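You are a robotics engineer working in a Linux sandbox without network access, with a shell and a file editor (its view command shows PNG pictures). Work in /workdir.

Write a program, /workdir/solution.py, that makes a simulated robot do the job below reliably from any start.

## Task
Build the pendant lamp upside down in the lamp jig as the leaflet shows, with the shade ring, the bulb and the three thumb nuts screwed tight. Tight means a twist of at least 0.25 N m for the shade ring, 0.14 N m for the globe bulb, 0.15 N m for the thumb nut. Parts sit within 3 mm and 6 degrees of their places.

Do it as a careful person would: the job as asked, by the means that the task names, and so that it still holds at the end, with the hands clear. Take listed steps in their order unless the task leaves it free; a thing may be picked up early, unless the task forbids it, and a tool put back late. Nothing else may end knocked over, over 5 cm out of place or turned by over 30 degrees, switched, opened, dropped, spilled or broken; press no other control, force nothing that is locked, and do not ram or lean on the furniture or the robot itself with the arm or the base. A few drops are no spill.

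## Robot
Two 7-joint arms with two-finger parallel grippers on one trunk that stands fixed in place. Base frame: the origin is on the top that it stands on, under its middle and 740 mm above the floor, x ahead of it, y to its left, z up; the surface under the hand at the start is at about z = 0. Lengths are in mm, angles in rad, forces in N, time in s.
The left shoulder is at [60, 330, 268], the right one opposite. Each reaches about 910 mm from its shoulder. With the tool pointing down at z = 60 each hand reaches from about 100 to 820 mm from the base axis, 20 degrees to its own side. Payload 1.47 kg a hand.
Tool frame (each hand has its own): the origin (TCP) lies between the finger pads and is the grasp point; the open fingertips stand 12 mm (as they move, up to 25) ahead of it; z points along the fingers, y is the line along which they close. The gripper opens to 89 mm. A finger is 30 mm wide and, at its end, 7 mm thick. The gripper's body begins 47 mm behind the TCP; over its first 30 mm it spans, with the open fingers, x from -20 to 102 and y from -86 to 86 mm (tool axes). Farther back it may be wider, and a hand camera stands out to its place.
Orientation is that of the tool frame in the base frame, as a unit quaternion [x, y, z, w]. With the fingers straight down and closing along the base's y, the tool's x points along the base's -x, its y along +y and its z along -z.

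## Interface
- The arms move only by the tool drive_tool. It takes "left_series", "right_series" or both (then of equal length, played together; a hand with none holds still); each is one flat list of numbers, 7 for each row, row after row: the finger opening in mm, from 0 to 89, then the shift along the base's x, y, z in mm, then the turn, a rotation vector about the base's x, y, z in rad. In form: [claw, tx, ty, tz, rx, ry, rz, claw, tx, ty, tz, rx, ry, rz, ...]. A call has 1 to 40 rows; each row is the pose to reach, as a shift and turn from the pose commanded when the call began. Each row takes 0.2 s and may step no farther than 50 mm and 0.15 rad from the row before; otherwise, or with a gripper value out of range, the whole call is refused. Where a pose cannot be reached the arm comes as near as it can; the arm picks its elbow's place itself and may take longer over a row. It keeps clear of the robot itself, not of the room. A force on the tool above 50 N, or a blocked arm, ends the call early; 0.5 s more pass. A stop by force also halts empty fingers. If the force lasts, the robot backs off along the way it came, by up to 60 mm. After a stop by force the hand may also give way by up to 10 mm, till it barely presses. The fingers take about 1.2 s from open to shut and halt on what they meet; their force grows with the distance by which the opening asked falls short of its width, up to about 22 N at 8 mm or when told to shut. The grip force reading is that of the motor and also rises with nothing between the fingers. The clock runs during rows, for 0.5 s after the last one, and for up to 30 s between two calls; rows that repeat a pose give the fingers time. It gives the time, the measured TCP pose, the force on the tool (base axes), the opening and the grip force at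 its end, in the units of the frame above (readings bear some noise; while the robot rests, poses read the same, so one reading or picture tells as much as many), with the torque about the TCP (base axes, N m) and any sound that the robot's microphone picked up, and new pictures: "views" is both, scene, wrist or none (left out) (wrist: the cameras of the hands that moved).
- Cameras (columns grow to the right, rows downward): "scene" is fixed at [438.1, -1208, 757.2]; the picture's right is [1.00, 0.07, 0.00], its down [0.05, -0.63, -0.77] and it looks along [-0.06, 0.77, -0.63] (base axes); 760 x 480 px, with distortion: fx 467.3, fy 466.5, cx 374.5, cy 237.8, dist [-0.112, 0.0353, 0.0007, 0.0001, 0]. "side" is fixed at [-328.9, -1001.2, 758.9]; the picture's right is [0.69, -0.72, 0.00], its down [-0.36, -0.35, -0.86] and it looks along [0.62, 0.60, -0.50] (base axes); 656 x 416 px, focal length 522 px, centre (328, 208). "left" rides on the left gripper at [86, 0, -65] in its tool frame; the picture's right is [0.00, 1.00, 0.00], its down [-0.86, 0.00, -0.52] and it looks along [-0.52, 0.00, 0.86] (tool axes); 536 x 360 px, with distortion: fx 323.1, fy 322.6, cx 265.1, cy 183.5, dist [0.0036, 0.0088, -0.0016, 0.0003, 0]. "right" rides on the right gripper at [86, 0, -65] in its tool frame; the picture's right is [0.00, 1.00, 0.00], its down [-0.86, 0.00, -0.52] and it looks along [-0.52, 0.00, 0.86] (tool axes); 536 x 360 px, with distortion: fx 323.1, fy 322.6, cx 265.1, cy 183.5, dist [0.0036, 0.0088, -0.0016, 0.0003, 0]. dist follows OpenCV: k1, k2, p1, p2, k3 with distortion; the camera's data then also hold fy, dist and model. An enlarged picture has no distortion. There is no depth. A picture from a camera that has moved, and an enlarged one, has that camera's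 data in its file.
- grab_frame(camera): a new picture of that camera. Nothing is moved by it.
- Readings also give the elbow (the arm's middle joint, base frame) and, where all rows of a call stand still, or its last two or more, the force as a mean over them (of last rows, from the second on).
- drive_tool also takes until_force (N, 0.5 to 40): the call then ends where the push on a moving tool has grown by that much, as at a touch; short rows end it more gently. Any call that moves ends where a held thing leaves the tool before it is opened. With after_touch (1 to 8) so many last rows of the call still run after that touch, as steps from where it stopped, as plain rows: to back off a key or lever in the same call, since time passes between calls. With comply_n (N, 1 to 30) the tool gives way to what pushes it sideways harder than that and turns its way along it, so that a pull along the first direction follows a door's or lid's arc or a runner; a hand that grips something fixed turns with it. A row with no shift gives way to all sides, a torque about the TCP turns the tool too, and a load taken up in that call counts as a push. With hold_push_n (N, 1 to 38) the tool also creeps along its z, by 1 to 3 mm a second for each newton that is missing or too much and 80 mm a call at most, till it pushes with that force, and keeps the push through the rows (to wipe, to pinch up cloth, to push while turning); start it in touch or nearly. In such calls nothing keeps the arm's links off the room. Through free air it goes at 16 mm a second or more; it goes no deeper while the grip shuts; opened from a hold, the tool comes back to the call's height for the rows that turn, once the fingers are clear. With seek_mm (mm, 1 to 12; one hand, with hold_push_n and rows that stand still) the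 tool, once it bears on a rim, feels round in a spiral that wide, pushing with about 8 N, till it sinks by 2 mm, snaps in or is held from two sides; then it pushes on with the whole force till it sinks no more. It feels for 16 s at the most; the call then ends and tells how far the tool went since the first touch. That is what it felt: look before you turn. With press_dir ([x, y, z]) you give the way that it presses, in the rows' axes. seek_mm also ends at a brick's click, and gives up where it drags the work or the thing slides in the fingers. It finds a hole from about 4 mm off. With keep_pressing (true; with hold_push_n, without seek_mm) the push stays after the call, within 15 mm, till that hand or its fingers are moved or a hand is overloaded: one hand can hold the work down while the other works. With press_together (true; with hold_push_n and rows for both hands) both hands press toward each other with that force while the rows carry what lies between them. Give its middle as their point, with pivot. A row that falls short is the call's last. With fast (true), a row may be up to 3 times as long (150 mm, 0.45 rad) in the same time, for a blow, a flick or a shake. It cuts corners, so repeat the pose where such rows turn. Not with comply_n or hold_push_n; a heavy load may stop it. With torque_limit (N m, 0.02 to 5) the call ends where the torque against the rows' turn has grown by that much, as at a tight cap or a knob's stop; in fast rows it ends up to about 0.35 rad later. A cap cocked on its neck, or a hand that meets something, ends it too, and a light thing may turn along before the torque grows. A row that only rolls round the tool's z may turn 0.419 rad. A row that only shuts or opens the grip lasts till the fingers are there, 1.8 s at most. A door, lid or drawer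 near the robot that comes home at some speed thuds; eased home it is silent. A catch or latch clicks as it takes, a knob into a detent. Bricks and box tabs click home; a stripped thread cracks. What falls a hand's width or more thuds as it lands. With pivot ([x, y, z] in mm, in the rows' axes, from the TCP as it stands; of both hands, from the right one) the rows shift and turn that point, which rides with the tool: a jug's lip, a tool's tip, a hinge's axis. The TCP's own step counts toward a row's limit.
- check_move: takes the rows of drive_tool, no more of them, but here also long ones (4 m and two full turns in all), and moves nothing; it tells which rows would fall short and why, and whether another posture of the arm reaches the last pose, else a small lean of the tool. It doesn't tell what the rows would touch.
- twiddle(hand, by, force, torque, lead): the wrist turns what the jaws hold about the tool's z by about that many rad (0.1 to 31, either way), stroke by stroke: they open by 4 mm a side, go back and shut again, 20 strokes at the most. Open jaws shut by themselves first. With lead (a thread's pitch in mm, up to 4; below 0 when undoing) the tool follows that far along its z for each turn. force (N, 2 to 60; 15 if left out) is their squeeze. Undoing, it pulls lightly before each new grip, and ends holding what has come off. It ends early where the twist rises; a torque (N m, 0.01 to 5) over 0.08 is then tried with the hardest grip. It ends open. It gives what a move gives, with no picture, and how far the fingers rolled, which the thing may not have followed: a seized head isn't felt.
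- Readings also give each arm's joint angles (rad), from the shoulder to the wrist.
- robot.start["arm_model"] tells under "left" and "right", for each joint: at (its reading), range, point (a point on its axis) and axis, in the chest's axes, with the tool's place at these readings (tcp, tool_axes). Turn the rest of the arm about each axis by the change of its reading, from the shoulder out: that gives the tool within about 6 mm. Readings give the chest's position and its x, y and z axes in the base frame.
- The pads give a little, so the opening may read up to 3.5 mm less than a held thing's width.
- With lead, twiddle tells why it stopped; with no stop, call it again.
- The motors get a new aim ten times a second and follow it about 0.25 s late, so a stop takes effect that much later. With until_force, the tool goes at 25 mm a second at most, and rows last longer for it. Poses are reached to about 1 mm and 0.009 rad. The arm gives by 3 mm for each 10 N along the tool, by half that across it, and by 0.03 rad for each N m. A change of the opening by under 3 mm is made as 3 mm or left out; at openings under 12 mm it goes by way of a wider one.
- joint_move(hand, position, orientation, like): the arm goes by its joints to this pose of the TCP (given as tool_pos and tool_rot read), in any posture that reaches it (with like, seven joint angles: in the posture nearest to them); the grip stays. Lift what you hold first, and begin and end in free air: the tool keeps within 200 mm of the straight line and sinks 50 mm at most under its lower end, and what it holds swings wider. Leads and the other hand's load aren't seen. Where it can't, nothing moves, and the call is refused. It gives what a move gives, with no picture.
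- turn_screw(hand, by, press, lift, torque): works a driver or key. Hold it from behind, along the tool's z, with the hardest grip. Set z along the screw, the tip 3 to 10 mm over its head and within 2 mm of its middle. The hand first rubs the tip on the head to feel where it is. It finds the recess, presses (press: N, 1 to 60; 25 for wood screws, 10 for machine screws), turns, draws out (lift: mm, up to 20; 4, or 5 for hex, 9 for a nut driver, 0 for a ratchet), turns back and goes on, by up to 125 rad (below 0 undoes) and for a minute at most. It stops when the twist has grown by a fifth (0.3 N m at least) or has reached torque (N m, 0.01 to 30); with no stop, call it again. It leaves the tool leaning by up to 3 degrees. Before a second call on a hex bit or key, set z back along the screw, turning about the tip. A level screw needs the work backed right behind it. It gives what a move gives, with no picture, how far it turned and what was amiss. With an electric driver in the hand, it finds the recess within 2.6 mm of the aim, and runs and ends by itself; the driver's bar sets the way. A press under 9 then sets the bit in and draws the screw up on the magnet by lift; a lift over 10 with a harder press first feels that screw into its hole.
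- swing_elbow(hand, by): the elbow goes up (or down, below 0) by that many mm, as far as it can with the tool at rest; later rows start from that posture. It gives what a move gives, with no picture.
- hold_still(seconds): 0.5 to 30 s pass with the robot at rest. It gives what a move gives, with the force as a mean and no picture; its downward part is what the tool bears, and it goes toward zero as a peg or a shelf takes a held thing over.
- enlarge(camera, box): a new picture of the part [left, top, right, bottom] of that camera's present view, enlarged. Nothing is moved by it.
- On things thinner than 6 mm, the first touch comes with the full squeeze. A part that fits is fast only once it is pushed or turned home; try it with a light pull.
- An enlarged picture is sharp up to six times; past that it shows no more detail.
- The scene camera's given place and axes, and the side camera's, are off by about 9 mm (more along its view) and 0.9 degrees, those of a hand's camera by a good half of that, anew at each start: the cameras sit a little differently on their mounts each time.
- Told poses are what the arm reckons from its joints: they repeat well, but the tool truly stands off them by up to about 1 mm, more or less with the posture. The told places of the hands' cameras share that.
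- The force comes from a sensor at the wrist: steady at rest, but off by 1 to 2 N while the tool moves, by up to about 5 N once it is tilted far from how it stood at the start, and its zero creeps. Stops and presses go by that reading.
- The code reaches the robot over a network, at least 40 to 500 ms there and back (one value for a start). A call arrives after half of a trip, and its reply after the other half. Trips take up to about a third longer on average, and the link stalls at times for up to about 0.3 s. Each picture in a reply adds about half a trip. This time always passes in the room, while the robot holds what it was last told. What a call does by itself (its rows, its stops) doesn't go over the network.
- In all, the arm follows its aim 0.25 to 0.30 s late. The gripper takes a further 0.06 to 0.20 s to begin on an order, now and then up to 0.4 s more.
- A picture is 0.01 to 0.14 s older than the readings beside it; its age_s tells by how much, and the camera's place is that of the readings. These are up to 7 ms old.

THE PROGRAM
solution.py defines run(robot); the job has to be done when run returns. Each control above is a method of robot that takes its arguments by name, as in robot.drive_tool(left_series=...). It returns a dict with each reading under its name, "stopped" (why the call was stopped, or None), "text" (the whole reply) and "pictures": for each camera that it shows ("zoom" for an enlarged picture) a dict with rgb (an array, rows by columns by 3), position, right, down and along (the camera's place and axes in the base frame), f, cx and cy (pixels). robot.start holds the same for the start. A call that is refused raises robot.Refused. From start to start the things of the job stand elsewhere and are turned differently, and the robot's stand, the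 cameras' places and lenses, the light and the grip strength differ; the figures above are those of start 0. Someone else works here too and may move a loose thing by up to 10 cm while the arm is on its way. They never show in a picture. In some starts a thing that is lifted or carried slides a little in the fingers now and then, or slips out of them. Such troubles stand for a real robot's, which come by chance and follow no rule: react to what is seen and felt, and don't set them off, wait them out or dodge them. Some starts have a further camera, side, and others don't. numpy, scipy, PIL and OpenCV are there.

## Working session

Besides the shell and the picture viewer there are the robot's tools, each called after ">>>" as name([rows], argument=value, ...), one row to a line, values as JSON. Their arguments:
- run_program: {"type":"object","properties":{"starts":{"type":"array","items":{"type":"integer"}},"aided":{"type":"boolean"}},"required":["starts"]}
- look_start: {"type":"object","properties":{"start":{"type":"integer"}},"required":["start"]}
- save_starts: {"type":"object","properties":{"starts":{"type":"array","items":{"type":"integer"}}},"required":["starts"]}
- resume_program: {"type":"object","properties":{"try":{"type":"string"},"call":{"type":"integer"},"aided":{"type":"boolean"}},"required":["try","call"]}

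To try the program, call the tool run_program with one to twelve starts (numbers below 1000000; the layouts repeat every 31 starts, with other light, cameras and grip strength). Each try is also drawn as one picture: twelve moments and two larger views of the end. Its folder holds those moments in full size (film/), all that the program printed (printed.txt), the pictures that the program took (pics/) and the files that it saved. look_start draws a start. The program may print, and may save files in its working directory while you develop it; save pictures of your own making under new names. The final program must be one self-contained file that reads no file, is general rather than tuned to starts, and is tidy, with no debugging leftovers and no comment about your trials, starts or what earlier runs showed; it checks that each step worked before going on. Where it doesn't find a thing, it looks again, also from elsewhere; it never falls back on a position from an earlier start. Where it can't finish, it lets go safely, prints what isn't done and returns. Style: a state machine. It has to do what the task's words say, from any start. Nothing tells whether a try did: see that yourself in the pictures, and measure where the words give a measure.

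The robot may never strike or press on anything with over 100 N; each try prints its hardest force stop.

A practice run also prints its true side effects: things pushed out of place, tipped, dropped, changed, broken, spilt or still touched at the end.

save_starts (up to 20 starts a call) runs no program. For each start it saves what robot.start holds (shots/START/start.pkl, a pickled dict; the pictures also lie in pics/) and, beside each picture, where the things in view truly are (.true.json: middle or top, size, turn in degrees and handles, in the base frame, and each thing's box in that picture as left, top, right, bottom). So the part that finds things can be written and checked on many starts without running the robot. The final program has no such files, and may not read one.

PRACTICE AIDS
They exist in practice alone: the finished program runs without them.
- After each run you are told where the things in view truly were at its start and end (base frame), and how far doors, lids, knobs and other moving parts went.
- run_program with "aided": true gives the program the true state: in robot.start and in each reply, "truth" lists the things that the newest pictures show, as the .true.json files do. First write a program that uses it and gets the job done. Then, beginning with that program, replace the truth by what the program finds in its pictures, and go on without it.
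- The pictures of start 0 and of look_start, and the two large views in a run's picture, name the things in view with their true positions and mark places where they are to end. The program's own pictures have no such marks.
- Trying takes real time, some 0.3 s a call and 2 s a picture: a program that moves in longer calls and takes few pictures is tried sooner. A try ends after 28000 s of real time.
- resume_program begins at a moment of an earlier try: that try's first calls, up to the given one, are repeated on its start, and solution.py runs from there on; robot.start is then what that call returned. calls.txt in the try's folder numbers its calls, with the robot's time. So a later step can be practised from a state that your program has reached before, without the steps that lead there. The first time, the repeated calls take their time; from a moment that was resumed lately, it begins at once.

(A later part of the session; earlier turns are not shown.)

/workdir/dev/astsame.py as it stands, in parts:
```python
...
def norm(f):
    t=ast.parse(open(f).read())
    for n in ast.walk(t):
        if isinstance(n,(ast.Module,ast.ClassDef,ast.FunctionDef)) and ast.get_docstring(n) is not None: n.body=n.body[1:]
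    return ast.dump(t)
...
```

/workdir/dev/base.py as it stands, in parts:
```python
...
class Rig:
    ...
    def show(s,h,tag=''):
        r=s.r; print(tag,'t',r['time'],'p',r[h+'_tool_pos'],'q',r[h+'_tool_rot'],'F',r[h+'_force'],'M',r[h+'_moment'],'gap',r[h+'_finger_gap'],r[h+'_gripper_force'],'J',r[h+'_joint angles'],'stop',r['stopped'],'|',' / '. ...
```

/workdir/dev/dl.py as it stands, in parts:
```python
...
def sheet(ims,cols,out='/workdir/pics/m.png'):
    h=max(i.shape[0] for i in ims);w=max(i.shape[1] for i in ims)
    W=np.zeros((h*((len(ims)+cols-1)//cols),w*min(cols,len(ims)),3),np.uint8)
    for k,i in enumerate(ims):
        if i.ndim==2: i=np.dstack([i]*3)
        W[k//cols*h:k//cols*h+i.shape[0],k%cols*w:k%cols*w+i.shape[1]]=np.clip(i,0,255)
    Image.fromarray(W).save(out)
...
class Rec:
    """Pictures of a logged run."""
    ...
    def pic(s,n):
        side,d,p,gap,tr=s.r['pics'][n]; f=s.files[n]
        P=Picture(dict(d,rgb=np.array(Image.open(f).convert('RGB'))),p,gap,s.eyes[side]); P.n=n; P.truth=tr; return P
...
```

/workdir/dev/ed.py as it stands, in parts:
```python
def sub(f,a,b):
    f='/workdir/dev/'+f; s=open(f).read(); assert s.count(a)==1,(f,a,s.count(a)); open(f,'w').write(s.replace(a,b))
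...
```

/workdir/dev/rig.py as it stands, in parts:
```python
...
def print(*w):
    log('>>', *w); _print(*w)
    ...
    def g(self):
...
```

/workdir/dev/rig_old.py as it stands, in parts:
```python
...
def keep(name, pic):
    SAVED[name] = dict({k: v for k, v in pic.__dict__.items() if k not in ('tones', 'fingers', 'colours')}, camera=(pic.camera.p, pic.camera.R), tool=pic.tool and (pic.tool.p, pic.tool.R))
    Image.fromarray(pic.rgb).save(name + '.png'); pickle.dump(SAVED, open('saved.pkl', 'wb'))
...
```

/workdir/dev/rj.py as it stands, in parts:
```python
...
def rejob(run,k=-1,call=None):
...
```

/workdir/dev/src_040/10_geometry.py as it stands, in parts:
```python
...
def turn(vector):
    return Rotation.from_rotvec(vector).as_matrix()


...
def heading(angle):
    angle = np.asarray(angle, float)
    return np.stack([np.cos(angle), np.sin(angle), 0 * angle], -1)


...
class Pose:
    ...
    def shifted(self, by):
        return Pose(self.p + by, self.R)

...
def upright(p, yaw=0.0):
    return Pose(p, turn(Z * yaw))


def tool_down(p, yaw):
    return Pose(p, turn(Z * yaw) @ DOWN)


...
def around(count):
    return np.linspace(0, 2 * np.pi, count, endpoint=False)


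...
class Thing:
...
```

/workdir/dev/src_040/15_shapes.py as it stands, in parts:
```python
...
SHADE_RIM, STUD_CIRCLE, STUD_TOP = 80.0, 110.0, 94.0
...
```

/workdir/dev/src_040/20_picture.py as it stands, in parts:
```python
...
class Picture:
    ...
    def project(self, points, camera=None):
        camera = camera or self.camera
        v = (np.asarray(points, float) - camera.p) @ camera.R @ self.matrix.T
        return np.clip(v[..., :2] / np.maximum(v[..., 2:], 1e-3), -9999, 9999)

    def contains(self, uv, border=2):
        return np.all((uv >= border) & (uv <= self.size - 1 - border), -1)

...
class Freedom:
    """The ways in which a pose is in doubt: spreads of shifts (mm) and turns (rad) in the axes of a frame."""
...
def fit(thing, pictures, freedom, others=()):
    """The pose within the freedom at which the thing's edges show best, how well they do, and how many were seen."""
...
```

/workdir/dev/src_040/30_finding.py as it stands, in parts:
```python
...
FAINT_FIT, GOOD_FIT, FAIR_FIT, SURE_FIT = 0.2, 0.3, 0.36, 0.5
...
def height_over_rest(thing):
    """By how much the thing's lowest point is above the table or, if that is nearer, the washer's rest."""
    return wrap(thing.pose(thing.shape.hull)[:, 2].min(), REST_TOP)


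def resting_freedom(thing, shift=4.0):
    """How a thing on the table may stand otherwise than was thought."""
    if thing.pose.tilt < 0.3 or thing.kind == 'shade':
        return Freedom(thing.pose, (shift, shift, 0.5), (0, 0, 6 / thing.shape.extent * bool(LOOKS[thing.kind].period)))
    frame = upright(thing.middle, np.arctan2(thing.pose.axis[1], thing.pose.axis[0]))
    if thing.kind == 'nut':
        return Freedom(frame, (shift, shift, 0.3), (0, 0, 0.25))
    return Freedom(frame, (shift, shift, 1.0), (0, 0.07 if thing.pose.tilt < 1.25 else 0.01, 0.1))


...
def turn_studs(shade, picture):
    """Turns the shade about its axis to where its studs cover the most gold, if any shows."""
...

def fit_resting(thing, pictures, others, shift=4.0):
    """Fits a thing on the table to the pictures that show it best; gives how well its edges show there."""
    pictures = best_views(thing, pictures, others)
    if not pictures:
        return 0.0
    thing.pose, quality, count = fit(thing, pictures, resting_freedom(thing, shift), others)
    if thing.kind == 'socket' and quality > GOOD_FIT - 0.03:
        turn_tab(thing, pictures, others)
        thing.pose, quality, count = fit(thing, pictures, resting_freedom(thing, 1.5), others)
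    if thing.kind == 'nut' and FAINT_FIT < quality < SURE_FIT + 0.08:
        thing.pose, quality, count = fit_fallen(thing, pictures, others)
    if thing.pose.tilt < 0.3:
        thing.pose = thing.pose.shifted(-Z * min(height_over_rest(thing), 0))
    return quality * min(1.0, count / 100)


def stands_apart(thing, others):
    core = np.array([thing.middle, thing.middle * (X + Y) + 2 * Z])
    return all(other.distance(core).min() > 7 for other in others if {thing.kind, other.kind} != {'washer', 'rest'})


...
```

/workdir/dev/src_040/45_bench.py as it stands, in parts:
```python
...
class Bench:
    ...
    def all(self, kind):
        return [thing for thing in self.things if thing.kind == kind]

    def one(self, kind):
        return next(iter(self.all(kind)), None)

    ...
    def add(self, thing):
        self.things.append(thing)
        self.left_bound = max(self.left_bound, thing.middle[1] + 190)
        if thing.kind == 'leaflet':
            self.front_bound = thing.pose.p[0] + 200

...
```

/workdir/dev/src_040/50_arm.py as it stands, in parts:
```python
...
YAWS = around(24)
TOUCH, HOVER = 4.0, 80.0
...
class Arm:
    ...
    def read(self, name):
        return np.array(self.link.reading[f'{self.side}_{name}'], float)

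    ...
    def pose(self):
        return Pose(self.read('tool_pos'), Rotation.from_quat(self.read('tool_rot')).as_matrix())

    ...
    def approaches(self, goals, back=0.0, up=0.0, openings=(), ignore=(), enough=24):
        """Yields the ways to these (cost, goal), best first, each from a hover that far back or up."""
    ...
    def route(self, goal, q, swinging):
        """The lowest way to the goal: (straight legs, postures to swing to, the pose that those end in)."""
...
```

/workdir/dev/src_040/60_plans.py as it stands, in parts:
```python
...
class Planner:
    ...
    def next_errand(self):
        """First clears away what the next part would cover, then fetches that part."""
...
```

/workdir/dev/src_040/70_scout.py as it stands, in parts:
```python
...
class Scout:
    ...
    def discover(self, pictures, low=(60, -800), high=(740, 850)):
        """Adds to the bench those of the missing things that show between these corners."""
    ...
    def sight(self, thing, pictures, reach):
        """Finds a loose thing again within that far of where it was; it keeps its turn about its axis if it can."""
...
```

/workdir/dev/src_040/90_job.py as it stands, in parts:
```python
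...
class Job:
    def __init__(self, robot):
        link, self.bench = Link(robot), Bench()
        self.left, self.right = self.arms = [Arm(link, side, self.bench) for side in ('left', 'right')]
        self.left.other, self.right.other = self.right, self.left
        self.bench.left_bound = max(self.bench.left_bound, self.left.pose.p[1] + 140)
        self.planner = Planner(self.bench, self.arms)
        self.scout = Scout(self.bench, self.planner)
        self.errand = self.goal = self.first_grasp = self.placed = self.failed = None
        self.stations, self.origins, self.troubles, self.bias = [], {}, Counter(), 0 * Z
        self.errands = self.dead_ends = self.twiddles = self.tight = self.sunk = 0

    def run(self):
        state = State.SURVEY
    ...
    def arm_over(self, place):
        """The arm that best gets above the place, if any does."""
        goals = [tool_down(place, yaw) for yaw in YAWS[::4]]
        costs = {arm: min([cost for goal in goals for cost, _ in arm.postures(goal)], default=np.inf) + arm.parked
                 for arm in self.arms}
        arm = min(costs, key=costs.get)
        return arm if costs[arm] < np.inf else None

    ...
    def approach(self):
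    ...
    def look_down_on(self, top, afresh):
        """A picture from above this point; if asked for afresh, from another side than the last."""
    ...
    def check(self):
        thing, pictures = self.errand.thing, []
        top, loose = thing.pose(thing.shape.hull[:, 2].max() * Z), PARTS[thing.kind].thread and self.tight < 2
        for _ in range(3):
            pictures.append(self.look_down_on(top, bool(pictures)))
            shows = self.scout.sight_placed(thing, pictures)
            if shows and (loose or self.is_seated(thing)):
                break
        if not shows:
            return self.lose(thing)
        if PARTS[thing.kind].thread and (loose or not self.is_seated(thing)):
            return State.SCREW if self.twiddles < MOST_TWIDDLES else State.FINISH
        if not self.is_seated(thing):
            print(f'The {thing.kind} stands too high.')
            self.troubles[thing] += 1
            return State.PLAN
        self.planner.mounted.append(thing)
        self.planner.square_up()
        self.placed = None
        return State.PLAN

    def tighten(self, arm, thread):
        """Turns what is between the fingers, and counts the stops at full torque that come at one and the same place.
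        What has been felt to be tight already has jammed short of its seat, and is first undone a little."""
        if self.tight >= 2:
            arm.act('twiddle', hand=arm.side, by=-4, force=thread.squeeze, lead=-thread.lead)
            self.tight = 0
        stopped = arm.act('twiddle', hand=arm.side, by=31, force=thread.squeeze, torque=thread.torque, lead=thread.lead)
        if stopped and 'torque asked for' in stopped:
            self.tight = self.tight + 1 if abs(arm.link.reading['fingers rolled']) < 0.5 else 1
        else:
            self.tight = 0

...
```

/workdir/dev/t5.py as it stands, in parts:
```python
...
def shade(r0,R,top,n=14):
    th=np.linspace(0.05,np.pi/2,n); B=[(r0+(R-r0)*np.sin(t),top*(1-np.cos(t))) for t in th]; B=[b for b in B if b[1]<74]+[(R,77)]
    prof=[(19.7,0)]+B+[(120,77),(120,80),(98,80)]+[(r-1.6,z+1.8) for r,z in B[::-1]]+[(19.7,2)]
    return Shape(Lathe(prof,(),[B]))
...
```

```bash
cd /workdir; n=$(grep -n "^>>" runs/040_start1075/log.txt | head -1 | cut -d: -f1); sed -n "$((n-22)),$((n+75))p" runs/040_start1075/log.txt | cut -c1-200
```

```text
  #163 299.9 drive r p[219.3,-18.4,61.3] F[0.4,-0.1,-0.3] M[0.02,0.07,0.0] g20.3 
  #164 303.1 driveF r p[219.6,-17.8,43.6] F[0.0,0.2,-0.6] M[-0.03,0.0,0.0] g20.3 
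  #165 306.1 driveF r p[219.8,-17.6,28.2] F[0.1,0.4,0.3] M[-0.02,-0.01,0.0] g20.3 stopped in row 12 (right hand): TOUCH
  #166 307.2 driveF r p[219.7,-17.8,28.2] F[-0.2,0.0,0.7] M[-0.02,-0.01,0.0] g20.3 stopped in row 3 (right hand): TOUCH
  #167 308.4 drive r p[219.7,-17.8,28.2] F[-0.1,0.0,0.1] M[0.02,-0.02,0.0] g33.5 
  #168 310.1 drive r p[219.4,-18.6,108.5] F[0.0,0.3,0.0] M[-0.03,0.0,0.0] g33.5 
   sight@169 100 [(0.6, 141)] moved [-0.5  0.   0.3] nut [219.5 -17.9   0.3] tilt 0.0  
PLAN t=310.1 real=1381 
APPROACH t=310.1 real=1385 left shade spot=None
  #170 315.8 joint r p[460.5,-310.9,232.8] F[0.0,0.2,-0.3] M[-0.03,0.01,0.0] g33.5 
  #171 317.7 joint r p[275.6,-666.9,370.0] F[0.0,-0.2,-0.1] M[0.02,0.01,0.01] g33.5 
  #172 319.9 drive l p[458.9,350.6,369.8] F[-0.2,0.0,-0.1] M[-0.01,-0.02,-0.01] g43.7 
  #173 321.9 joint l p[428.6,150.4,127.2] F[-0.3,1.3,-0.2] M[-0.11,-0.07,-0.11] g43.7 
   sight@174 150 [(0.68, 249)] moved [ 0.8 -1.   0. ] shade [548.5 247.8  -0.4] tilt 0.0  
GRIP t=321.9 real=1408 
  #175 323.0 drive l p[434.3,154.8,120.5] F[-0.3,1.1,-0.3] M[-0.09,-0.09,-0.1] g43.7 
  #176 326.0 driveF l p[459.4,175.0,85.1] F[-0.6,1.1,-0.3] M[-0.08,-0.12,-0.1] g43.7 
  #177 327.8 driveF l p[471.2,184.8,69.1] F[-0.4,1.2,-0.3] M[-0.09,-0.1,-0.11] g43.7 
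  #178 330.4 drive l p[470.9,184.9,68.5] F[-0.4,1.1,-0.2] M[-0.28,0.16,-0.1] g16.0 
  #179 332.2 drive l p[470.2,184.8,109.5] F[-0.5,0.9,-3.3] M[-0.25,0.14,-0.09] g16.0 
ALIGN t=332.2 real=1429 
  #180 334.3 joint l p[320.0,-100.7,235.8] F[-1.2,0.2,-0.4] M[-0.02,-0.15,-0.05] g0.0 stopped (left hand): the held thing left the tool; the commanded pose is now the measured one
>> ALIGN: stopped (left hand): the held thing left the tool; the commanded pose is now the measured one
RECOVER t=334.3 real=1436 
  #181 337.0 drive l p[321.2,-99.1,234.6] F[-0.4,1.1,-0.7] M[-0.08,-0.13,-0.1] g44.1 
  #182 338.4 drive l p[267.9,-90.2,294.1] F[-0.5,1.1,-1.0] M[-0.09,-0.16,-0.1] g44.1 
>> Looking for the shade.
SEARCH t=338.4 real=1447 
  #183 340.4 drive l p[267.9,-90.3,294.2] F[-0.7,1.0,-0.7] M[-0.08,-0.15,-0.09] g88.5 
  #184 342.4 joint l p[419.3,-116.8,330.3] F[-0.2,0.3,-0.2] M[-0.05,-0.04,0.0] g88.5 
  #185 345.7 joint l p[419.4,-116.9,330.7] F[-0.3,0.1,-0.1] M[-0.03,-0.04,-0.01] g88.5 
  #187 348.3 joint l p[418.8,-117.2,330.6] F[-0.3,0.1,-0.1] M[-0.03,-0.05,-0.01] g88.5 
  #189 351.0 joint l p[419.4,-116.5,330.3] F[-0.4,0.0,0.0] M[-0.01,-0.06,-0.01] g88.5 
  #191 353.6 joint l p[419.2,-116.9,329.9] F[-0.3,0.1,-0.2] M[-0.02,-0.02,-0.01] g88.5 
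   sight@192 40 [(0.19, 999)] moved [0. 0. 0.] washer [380.3 121.8  -0. ] tilt 0.0  FAILED
   sight@192 40 [(0.64, 740)] moved [-1.2  0.   0. ] ring [267.9  72.8   0. ] tilt 0.0  
   sight@192 40 [(0.57, 427), (0.58, 427), (0.57, 427)] moved [0.3 1.  0. ] nut [ 409.5 -294.6    0. ] tilt 0.0  
   sight@192 40 [(0.68, 292)] moved [1.6 1.2 0. ] nut [ 198.1 -215.6    0. ] tilt 0.0  
   sight@192 40 [(0.66, 311)] moved [-0.4  0.9 -0.3] nut [219.  -16.9   0. ] tilt 0.0  
   have [('leaflet', 728, -169), ('guard', 359, -558), ('block', 485, -309), ('jig', 405, -129), ('bulb', 540, -478), ('sleeve', 406, -129), ('collar', 405, -129), ('ring', 268, 73), ('socket', 405, -
SEARCH t=353.6 real=1491 
  #193 364.8 joint l p[458.3,351.3,370.5] F[-0.5,-0.1,0.3] M[0.01,-0.08,0.01] g88.5 
  #194 366.6 drive r p[276.0,-666.7,370.1] F[-0.2,0.0,-0.3] M[-0.01,-0.02,0.01] g88.9 
  #195 369.8 joint r p[470.2,-130.3,329.7] F[0.2,0.2,-0.2] M[-0.04,0.03,0.0] g88.9 
  #196 370.7 joint r p[470.5,-131.2,329.8] F[0.2,0.1,-0.2] M[-0.04,0.03,0.0] g88.9 
  #198 373.3 joint r p[470.6,-131.3,329.5] F[0.0,0.3,-0.2] M[-0.05,0.01,0.0] g88.9 
  #200 376.0 joint r p[470.3,-131.7,329.3] F[0.0,0.0,0.0] M[-0.01,0.0,0.0] g88.9 
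  #202 379.4 joint r p[469.8,-130.1,329.3] F[0.2,0.1,-0.4] M[-0.02,0.03,0.0] g88.9 
   sight@203 40 [(0.64, 427)] moved [-0.4 -1.   0. ] nut [ 409.1 -295.7    0. ] tilt 0.0  
   have [('leaflet', 728, -169), ('guard', 359, -558), ('block', 485, -309), ('jig', 405, -129), ('bulb', 540, -478), ('sleeve', 406, -129), ('collar', 405, -129), ('ring', 268, 73), ('socket', 405, -
SEARCH t=379.4 real=1553 
  #204 386.2 joint r p[279.6,-128.7,329.9] F[0.0,0.1,0.1] M[-0.01,0.01,0.0] g88.9 
  #205 387.1 joint r p[279.5,-128.9,329.8] F[-0.1,0.2,-0.2] M[-0.04,-0.01,0.01] g88.9 
  #207 389.7 joint r p[279.4,-128.8,329.5] F[0.1,0.0,-0.2] M[-0.01,0.03,0.0] g88.9 
  #209 392.3 joint r p[279.3,-128.5,330.3] F[-0.1,0.0,-0.3] M[-0.01,-0.01,0.0] g88.9 
  #211 395.0 joint r p[279.3,-128.2,329.8] F[0.2,0.0,-0.3] M[-0.01,0.03,0.01] g88.9 
   sight@212 40 [(0.63, 1111)] moved [ 0.9 -0.7  0.1] ring [268.7  72.1   0.1] tilt 0.0  
   sight@212 40 [(0.65, 287)] moved [-0.1  0.2  0.2] nut [ 409.  -295.5    0.2] tilt 0.0  
   sight@212 40 [(0.66, 356)] moved [-1.8 -0.6  0. ] nut [ 196.3 -216.2    0. ] tilt 0.0  
   sight@212 40 [(0.64, 420)] moved [ 0.8 -0.8  0. ] nut [219.8 -17.7   0. ] tilt 0.0  
   have [('leaflet', 728, -169), ('guard', 359, -558), ('block', 485, -309), ('jig', 405, -129), ('bulb', 540, -478), ('sleeve', 406, -129), ('collar', 405, -129), ('ring', 269, 72), ('socket', 405, -
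SEARCH t=395.0 real=1592 
  #213 402.4 joint r p[469.6,91.2,329.5] F[0.3,0.1,-0.3] M[-0.02,0.04,0.0] g88.9 
  #214 403.2 joint r p[469.6,90.9,329.5] F[0.0,0.1,-0.3] M[-0.02,0.01,0.01] g88.9 
  #216 405.9 joint r p[469.2,91.0,329.6] F[0.2,-0.2,-0.4] M[0.0,0.04,0.0] g88.9 
  #218 408.5 joint r p[469.7,91.1,329.3] F[-0.1,0.2,-0.4] M[-0.04,-0.02,0.01] g88.9 
  #220 411.1 joint r p[469.4,91.2,329.2] F[-0.3,0.1,0.0] M[-0.03,-0.03,0.0] g88.9 
   sight@221 40 [(0.37, 1231), (0.37, 1231), (0.29, 1229)] moved [ 0.7  0.8 -0.1] washer [380.  122.4  -0. ] tilt 0.0  
   sight@221 40 [(0.63, 1111)] moved [ 0.8 -0.2  0.3] ring [269.5  71.9   0.4] tilt 0.0  
   have [('leaflet', 728, -169), ('guard', 359, -558), ('block', 485, -309), ('jig', 405, -129), ('bulb', 540, -478), ('sleeve', 406, -129), ('collar', 405, -129), ('ring', 270, 72), ('socket', 405, -
SEARCH t=411.1 real=1638 
  #222 419.9 joint r p[471.1,-348.1,330.1] F[0.4,0.4,0.0] M[-0.06,0.05,0.0] g88.9 
  #223 421.6 joint r p[471.4,-347.9,330.2] F[-0.1,-0.1,-0.5] M[0.0,-0.01,0.0] g88.9 
  #225 424.2 joint r p[471.2,-348.0,330.0] F[0.2,0.1,-0.1] M[-0.02,0.03,0.01] g88.9 
  #227 426.9 joint r p[471.3,-348.3,329.6] F[0.0,0.0,-0.3] M[-0.01,0.0,0.01] g88.9 
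  #229 429.5 joint r p[471.3,-348.5,330.4] F[0.1,-0.2,-0.3] M[0.03,0.03,0.01] g88.9 
   sight@230 40 [(0.61, 498)] moved [0.3 0.3 0.3] bulb [ 538.8 -433.6   11.9] tilt 78.5  
   sight@230 40 [(0.56, 2313)] moved [ 0.2 -0.5 -0.3] guard [ 351.4 -566.5   -0. ] tilt 0.0  
   sight@230 40 [(0.66, 442)] moved [ 0.1 -0.7  0.3] nut [ 409.1 -296.2    0.5] tilt 0.0  
   have [('leaflet', 728, -169), ('guard', 359, -558), ('block', 485, -309), ('jig', 405, -129), ('bulb', 541, -478), ('sleeve', 406, -129), ('collar', 405, -129), ('ring', 270, 72), ('socket', 405, -
SEARCH t=429.5 real=1683 
  #231 438.2 joint r p[280.9,90.3,329.7] F[-0.1,0.0,-0.5] M[-0.01,-0.02,0.01] g88.9 
  #232 440.0 joint r p[280.6,90.5,329.7] F[0.2,0.1,-0.5] M[-0.02,0.02,0.0] g88.9 
  #234 442.6 joint r p[280.7,90.3,329.6] F[-0.1,0.1,-0.4] M[-0.01,-0.01,0.01] g88.9 
  #236 445.2 joint r p[280.9,90.1,329.9] F[-0.3,0.0,-0.2] M[-0.01,-0.04,-0.01] g88.9 
  #238 447.9 joint r p[280.8,90.1,330.2] F[-0.1,0.1,-0.5] M[-0.03,0.0,-0.01] g88.9 
   sight@239 40 [(0.59, 1221)] moved [-0.1 -0.3  0.1] washer [379.9 122.    0.1] tilt 0.0  
   sight@239 40 [(0.64, 1114)] moved [-0.2  0.1  0.3] ring [269.3  72.1   0.7] tilt 0.0  
   sight@239 40 [(0.67, 300)] moved [0.5 0.5 0.4] nut [220.3 -17.2   0.4] tilt 0.0  
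   have [('leaflet', 728, -169), ('guard', 359, -558), ('block', 485, -309), ('jig', 405, -129), ('bulb', 541, -478), ('sleeve', 406, -129), ('collar', 405, -129), ('ring', 269, 72), ('socket', 405, -
PLAN t=447.9 real=1745 
APPROACH t=447.9 real=1749 right shade spot=None
  #240 458.6 drive r p[280.8,90.2,330.2] F[0.0,0.2,-0.5] M[-0.05,0.0,0.01] g44.1 
  #241 461.4 joint r p[379.1,147.7,127.0] F[-0.5,-0.1,-0.3] M[-0.01,-0.08,0.05] g44.1 
   sight@242 150 [(0.2, 256)] moved [0. 0. 0.] shade [485.3  35.3  -0.4] tilt 0.0  FAILED
>> Looking for the shade.
SEARCH t=461.4 real=1777 
  #243 464.4 drive r p[379.2,147.5,127.2] F[-0.2,-0.2,-0.3] M[0.0,-0.06,0.04] g88.9 
```

View /workdir/runs/040_start1075/film.png

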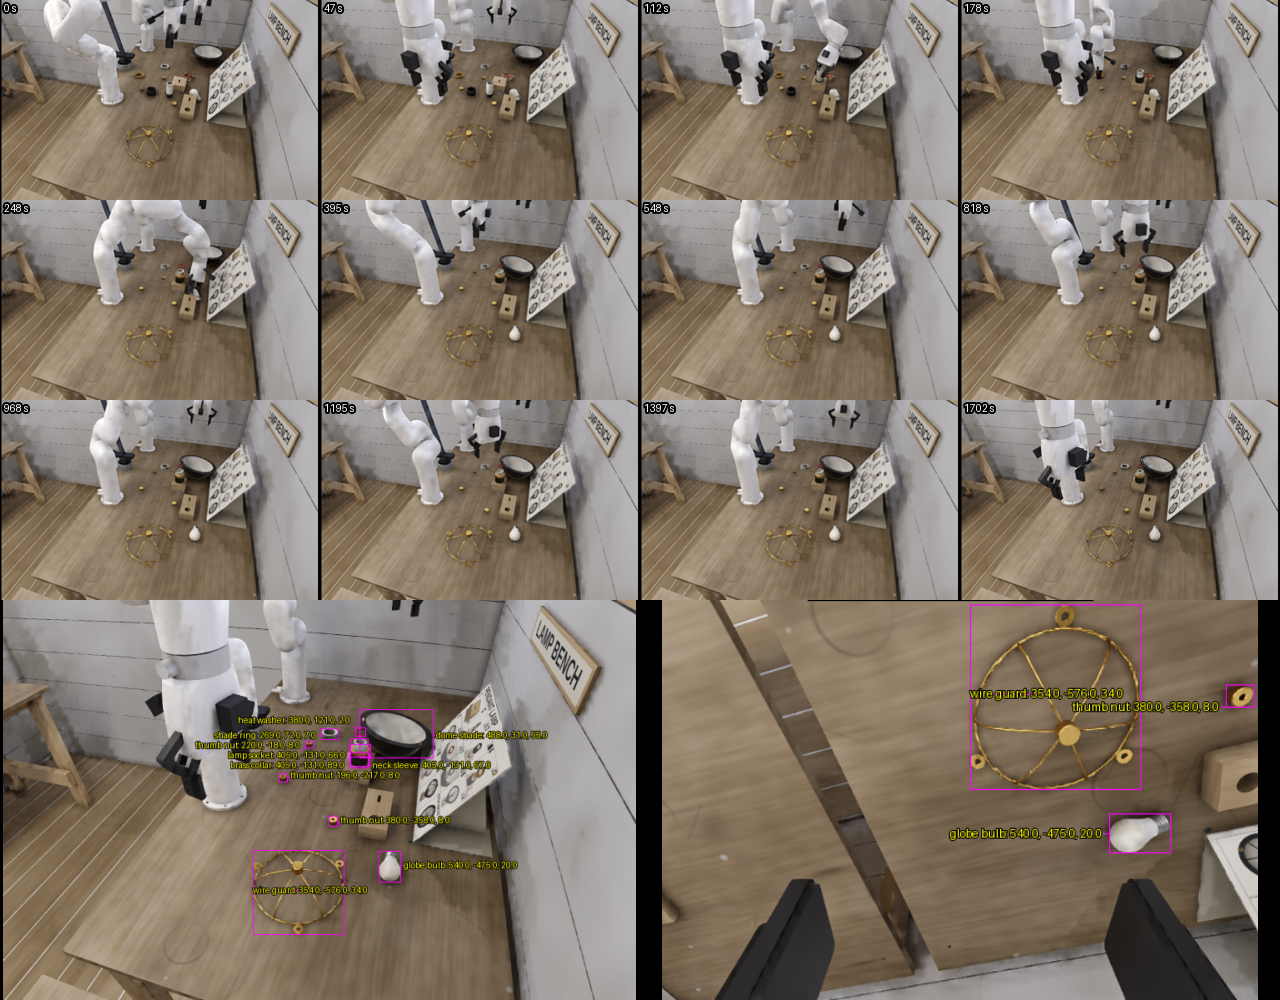

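```bash
cd /workdir; n=$(grep -n "^>>" runs/040_start1037/log.txt | head -1 | cut -d: -f1); sed -n "$((n-12)),\$p" runs/040_start1037/log.txt | grep -v "joint [lr] p.*g8[89]" | sed 's/have \[.*\((.nut.*\)/have ..\1/' | cut -c1-200 | head -60; python3 - <<'E'
exec(open('/workdir/dev/dl.py').read())
A=Rec('040_start1075'); B=Rec('040_start1037')
def best(R,p,lo,k=2):
    P=[R.pic(n) for n in R.r['pics'] if n>lo][:14]
    P=[q for q in P if q.contains(q.project(np.array([p]))).all()]
    P.sort(key=lambda q:np.linalg.norm(q.project(np.array([p]))[0]-(268,200))); print([q.n for q in P[:k]]); return [q.rgb[::-1,::-1] for q in P[:k]]
lo=[b[0] for b in B.r['bench']]; print(lo[-6:])
sheet([A.pic(242).rgb[::-1,::-1]]+best(A,(488,31,55.),182,1)+best(B,(539,-51,10.),lo[-5]+8),2)
E
```

```text
  #454 1252.0 joint l p[459.9,349.1,370.2] F[-0.2,0.2,0.1] M[-0.03,-0.02,0.0] g34.7 
  #455 1254.0 drive r p[276.0,-666.9,370.0] F[0.2,0.5,0.2] M[-0.07,0.02,0.0] g39.7 
  #456 1255.8 joint r p[540.8,-449.2,107.6] F[0.5,0.4,0.1] M[-0.05,0.05,0.0] g39.7 
   sight@457 150 [(0.6, 142)] moved [ 0.8  0.8 -0.2] nut [ 541.4 -449.3    0. ] tilt 0.0  
GRIP t=1255.8 real=6298 
  #458 1257.0 drive r p[541.1,-450.2,98.4] F[0.2,0.6,0.5] M[-0.09,0.02,-0.01] g39.7 
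  #459 1260.0 driveF r p[541.5,-449.9,50.7] F[0.4,0.3,0.1] M[-0.05,0.05,0.0] g39.7 
  #460 1261.9 driveF r p[541.4,-450.1,28.6] F[0.2,0.4,0.3] M[-0.06,0.01,-0.01] g39.7 
  #461 1264.1 drive r p[541.4,-450.2,28.7] F[0.1,0.3,0.5] M[-0.05,0.02,-0.01] g20.5 
  #462 1266.0 drive r p[541.3,-449.8,68.2] F[0.4,0.2,-0.2] M[-0.03,0.05,0.0] g20.5 
ALIGN t=1266.0 real=6331 
  #463 1267.8 joint r p[534.8,-176.3,248.7] F[-0.6,3.7,2.6] M[-0.37,-0.08,-0.02] g12.4 heard: thud / stopped (right hand): the held thing left the tool; the commanded pose is now the measured one
>> ALIGN: stopped (right hand): the held thing left the tool; the commanded pose is now the measured one
RECOVER t=1267.8 real=6339 
  #464 1269.2 drive r p[535.1,-182.8,243.5] F[0.5,0.4,0.1] M[-0.06,0.05,-0.01] g39.7 
  #465 1270.9 drive r p[534.6,-183.0,323.5] F[0.2,0.2,0.0] M[-0.03,0.02,-0.01] g39.7 
>> Looking for the nut.
SEARCH t=1270.9 real=6348 
  #466 1272.8 drive r p[534.8,-183.0,323.5] F[0.3,0.2,0.0] M[-0.02,0.03,-0.01] g88.7 
   have ..('nut', 539, -52)] missing []
PLAN t=1285.4 real=6397 
>> No way is known to bring the nut to the jig.
>> Looking for the nut.
SEARCH t=1285.4 real=6398 
   have ..('nut', 538, -51)] missing []
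PLAN t=1299.8 real=6445 
>> No way is known to bring the nut to the jig.
>> Looking for the nut.
SEARCH t=1299.8 real=6445 
   have ..('nut', 538, -51)] missing []
PLAN t=1314.1 real=6492 
>> No way is known to bring the nut to the jig.
FINISH t=1314.1 real=6492 
>> Not done: nut.
[393, 453, 475, 484, 493, 493]
[203]
[469, 493]
```

View /workdir/pics/m.png

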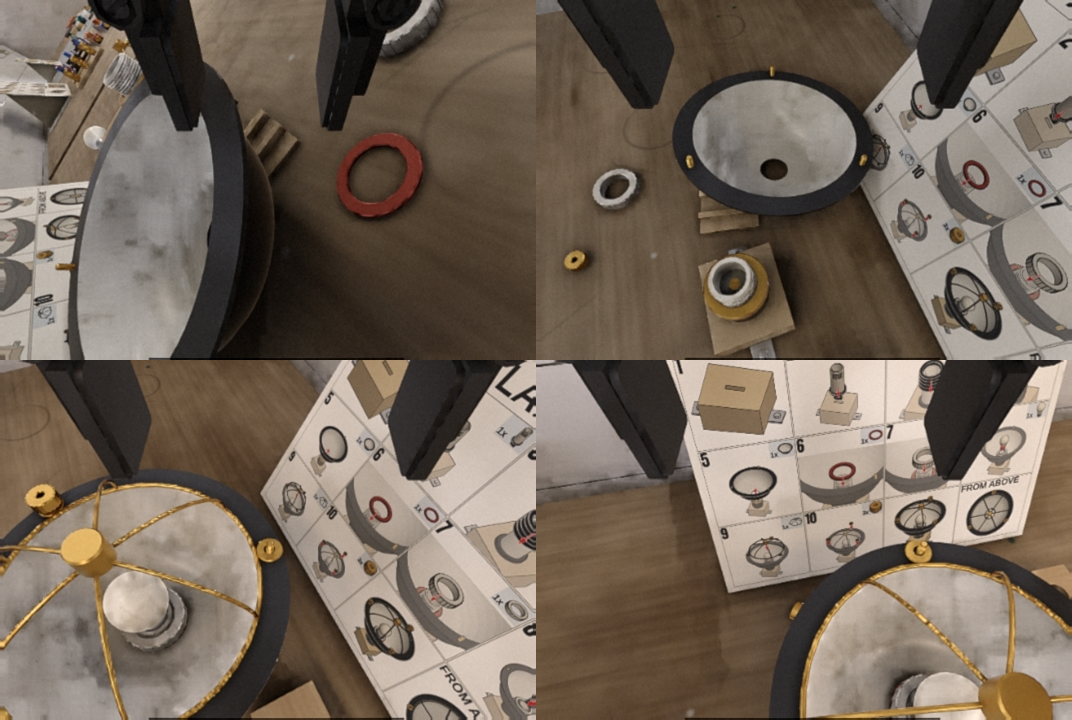

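```bash
cd /workdir; python3 - <<'E'
exec(open('/workdir/dev/ed.py').read())
# A: cramped wrist
sub('src/90_job.py','''        self.errands = self.dead_ends = self.twiddles = self.tight = self.sunk = 0
''','''        self.errands = self.dead_ends = self.twiddles = self.tight = self.sunk = 0
        self.cramped = False
''')
sub('src/90_job.py','''            pictures.append(self.look_down_on(top, bool(pictures)))
''','''            pictures.append(self.look_down_on(top, bool(pictures) or self.cramped))
            self.cramped = False
''')
sub('src/90_job.py','''        What has been felt to be tight already has jammed short of its seat, and is first undone a little."""
''','''        What has been felt to be tight already has jammed short of its seat, and is first undone a little.
        An arm that stops for any other reason is cramped, and takes another posture before it goes on."""
''')
sub('src/90_job.py','''        else:
            self.tight = 0

''','''        else:
            self.tight, self.cramped = 0, bool(stopped)

''')
# B: leaning shade
sub('src/30_finding.py','''    if thing.pose.tilt < 0.3 or thing.kind == 'shade':
        return Freedom''','''    if thing.kind == 'shade' and thing.pose.tilt > 0.03:
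        return Freedom(thing.pose * upright(SHADE_RIM * Z), [shift] * 3, [shift / 80] * 3)
    if thing.pose.tilt < 0.3:
        return Freedom''')
sub('src/30_finding.py','''def fit_resting(thing, pictures, others, shift=4.0):''','''def fit_leaning(shade, pictures, others):
    """Tries a shade that has fallen as leaning to every side, since it may have come to rest on something."""
    rim, fits = shade.pose(SHADE_RIM * Z), []
    for lean in (0.05 * X, *(0.3 * heading(around(6)))):
        guess = Thing('shade', Pose(rim + 10 * Z, turn(lean)) * upright(-SHADE_RIM * Z, shade.pose.yaw))
        fits.append(fit(guess, pictures, resting_freedom(guess, 12.0), others))
    guess = Thing('shade', max(fits, key=lambda found: found[1])[0])
    guess.pose = fit(guess, pictures, resting_freedom(guess), others)[0]
    turn_studs(guess, pictures[0])
    return fit(guess, pictures, resting_freedom(guess, 2.0), others)


def fit_resting(thing, pictures, others, shift=4.0):''')
sub('src/30_finding.py','''    if thing.pose.tilt < 0.3:
        thing.pose = thing.pose.shifted(-Z * min(height_over_rest(thing), 0))
''','''    if thing.kind == 'shade' and quality < SURE_FIT:
        leaning = fit_leaning(thing, pictures, others)
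        if leaning[1] > max(quality + 0.1, SURE_FIT - 0.05):
            thing.pose, quality, count = leaning
    if thing.pose.tilt < 0.03:
        thing.pose = thing.pose.shifted(-Z * min(height_over_rest(thing), 0))
''')
sub('src/30_finding.py','''    core = np.array([thing.middle, thing.middle * (X + Y) + 2 * Z])
''','''    """Whether it takes up no other thing's room; the shade may lie on top of one."""
    core = np.array([thing.middle] + [thing.middle * (X + Y) + 2 * Z] * (thing.kind != 'shade'))
''')
E
cat > dev/c16.py <<'E'
exec(open('/workdir/dev/rj.py').read())
# cramped arm: can it re-pose?
j=rejob('040_start1051',-1); arm=j.right; arm.link.reading['right_finger_gap']=33.7; j.left.parked=True
nut=[t for t in j.planner.loose if t.kind=='nut' and t.pose.p[2]>100][0]
top=nut.pose(16*Z); place=top+Z*(HOVER+10); last=arm.pose.R[:,0]; print('arm_over',j.arm_over(place).side)
goals=[tool_down(place,y) for y in YAWS]
for ap in islice(arm.approaches([(3*abs(g.R[:,0]@last+0.5),g) for g in goals]),4):
    r=arm.route(ap.hover,ap.joints,True); print(round(ap.cost,2),ap.joints,r and ([l.p for l in r[0]],r[1]))
# leaning shade
j=rejob('040_start1075',call=182); R=j.R; ns=[n for n in R.r['pics'] if n>182]
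j.bench.things.remove(j.bench.one('shade')); sc=j.scout; ims=[]
for k in (0,4,8,12,20):
    P=[R.pic(n) for n in ns[k:k+4]]; place=P[0].tool.p; t0=time.time()
    sc.discover(P,np.maximum(place-380,(60,-2000,0)),place+380); s=j.bench.one('shade')
    print(ns[k],place,round(time.time()-t0,1),s and (s.pose(47*Z),np.degrees(s.pose.tilt),s.pose.axis,np.degrees(s.pose.yaw)%120,s.pose(s.shape.hull)[:,2].min()))
    if s: j.bench.things.remove(s); keep=s
j.bench.add(keep); P=R.pic(242); print('sight',sc.sight(keep,[P],150),keep.pose(47*Z),np.degrees(keep.pose.tilt),keep.pose.axis,np.degrees(keep.pose.yaw)%120)
sheet([show(P,[keep],k=2,crop=False)[:,:700],show(R.pic(203),[keep],k=2,crop=False)[:,200:800]],2)
e=j.planner.next_errand(); print(e and (e.arm.side,e.thing.kind,e.spot,e.approach.cost,e.approach.goal.p))
E
time python3 dev/c16.py
```

```text
arm_over right
0.54 [ 0.32 -0.55 -0.    2.38 -0.    1.32  1.89] ([array([ 361.54, -228.09,  291.19]), array([ 361.54, -228.09,  291.19])], [array([-0.29, -0.28,  0.25,  1.97,  0.06,  1.43, -2.77]), array([ 0.  , -0.26,  0.  ,  1.97, -0.  ,  1.44,  1.57]), array([ 0.32, -0.55, -0.  ,  2.38, -0.  ,  1.32,  1.89])])
0.54 [ 0.01 -0.57  0.25  2.37  0.14  1.33  1.75] ([array([ 361.54, -228.09,  291.19]), array([ 361.54, -228.09,  291.19])], [array([-0.29, -0.28,  0.25,  1.97,  0.06,  1.43, -2.77]), array([ 0.  , -0.26,  0.  ,  1.97, -0.  ,  1.44,  1.57]), array([ 0.01, -0.57,  0.25,  2.37,  0.14,  1.33,  1.75])])
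0.63 [ 0.32 -0.55  0.    2.38 -0.    1.32 -0.2 ] ([array([ 361.54, -228.09,  291.19]), array([ 361.54, -228.09,  291.19])], [array([-0.29, -0.28,  0.25,  1.97,  0.06,  1.43, -2.77]), array([ 0.  , -0.26,  0.  ,  1.97, -0.  ,  1.44, -0.52]), array([ 0.32, -0.55,  0.  ,  2.38, -0.  ,  1.32, -0.2 ])])
0.63 [ 0.01 -0.57  0.25  2.37  0.14  1.33 -0.34] ([array([ 361.54, -228.09,  291.19]), array([ 361.54, -228.09,  291.19])], [array([-0.29, -0.28,  0.25,  1.97,  0.06,  1.43, -2.77]), array([ 0.  , -0.26,  0.  ,  1.97, -0.  ,  1.44, -0.52]), array([ 0.01, -0.57,  0.25,  2.37,  0.14,  1.33, -0.34])])
186 [ 419.4 -116.9  330.7] 7.9 (array([487.66,  33.14,  53.07]), np.float64(9.582269452686422), array([0.15, 0.06, 0.99]), np.float64(77.6589027871599), np.float64(-0.6102002060775877))
197 [ 470.5 -131.2  329.8] 7.7 (array([488.11,  31.07,  55.4 ]), np.float64(9.98472213072797), array([0.16, 0.07, 0.98]), np.float64(77.5470616125665), np.float64(1.4290655796381024))
206 [ 279.5 -128.9  329.8] 6.5 (array([487.46,  31.42,  55.48]), np.float64(9.95025804379532), array([0.16, 0.07, 0.98]), np.float64(77.67075580525128), np.float64(1.5305566667800168))
215 [469.6  90.9 329.5] 8.4 (array([488.1 ,  31.49,  55.3 ]), np.float64(9.903705333269896), array([0.16, 0.07, 0.99]), np.float64(77.57192573733862), np.float64(1.3771760926814522))
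233 [280.6  90.5 329.7] 7.1 (array([487.94,  31.86,  55.77]), np.float64(9.860156777775057), array([0.16, 0.07, 0.99]), np.float64(77.56146403490332), np.float64(1.8789383781729194))
sight True [487.51  32.34  55.6 ] 10.07030428213033 [0.16 0.07 0.98] 77.20172499153442
('right', 'shade', None, np.float64(0.23991872974792391), array([418.55, 102.76,  84.05]))
real	0m49.694s
user	1m15.380s
sys	0m1.709s
```

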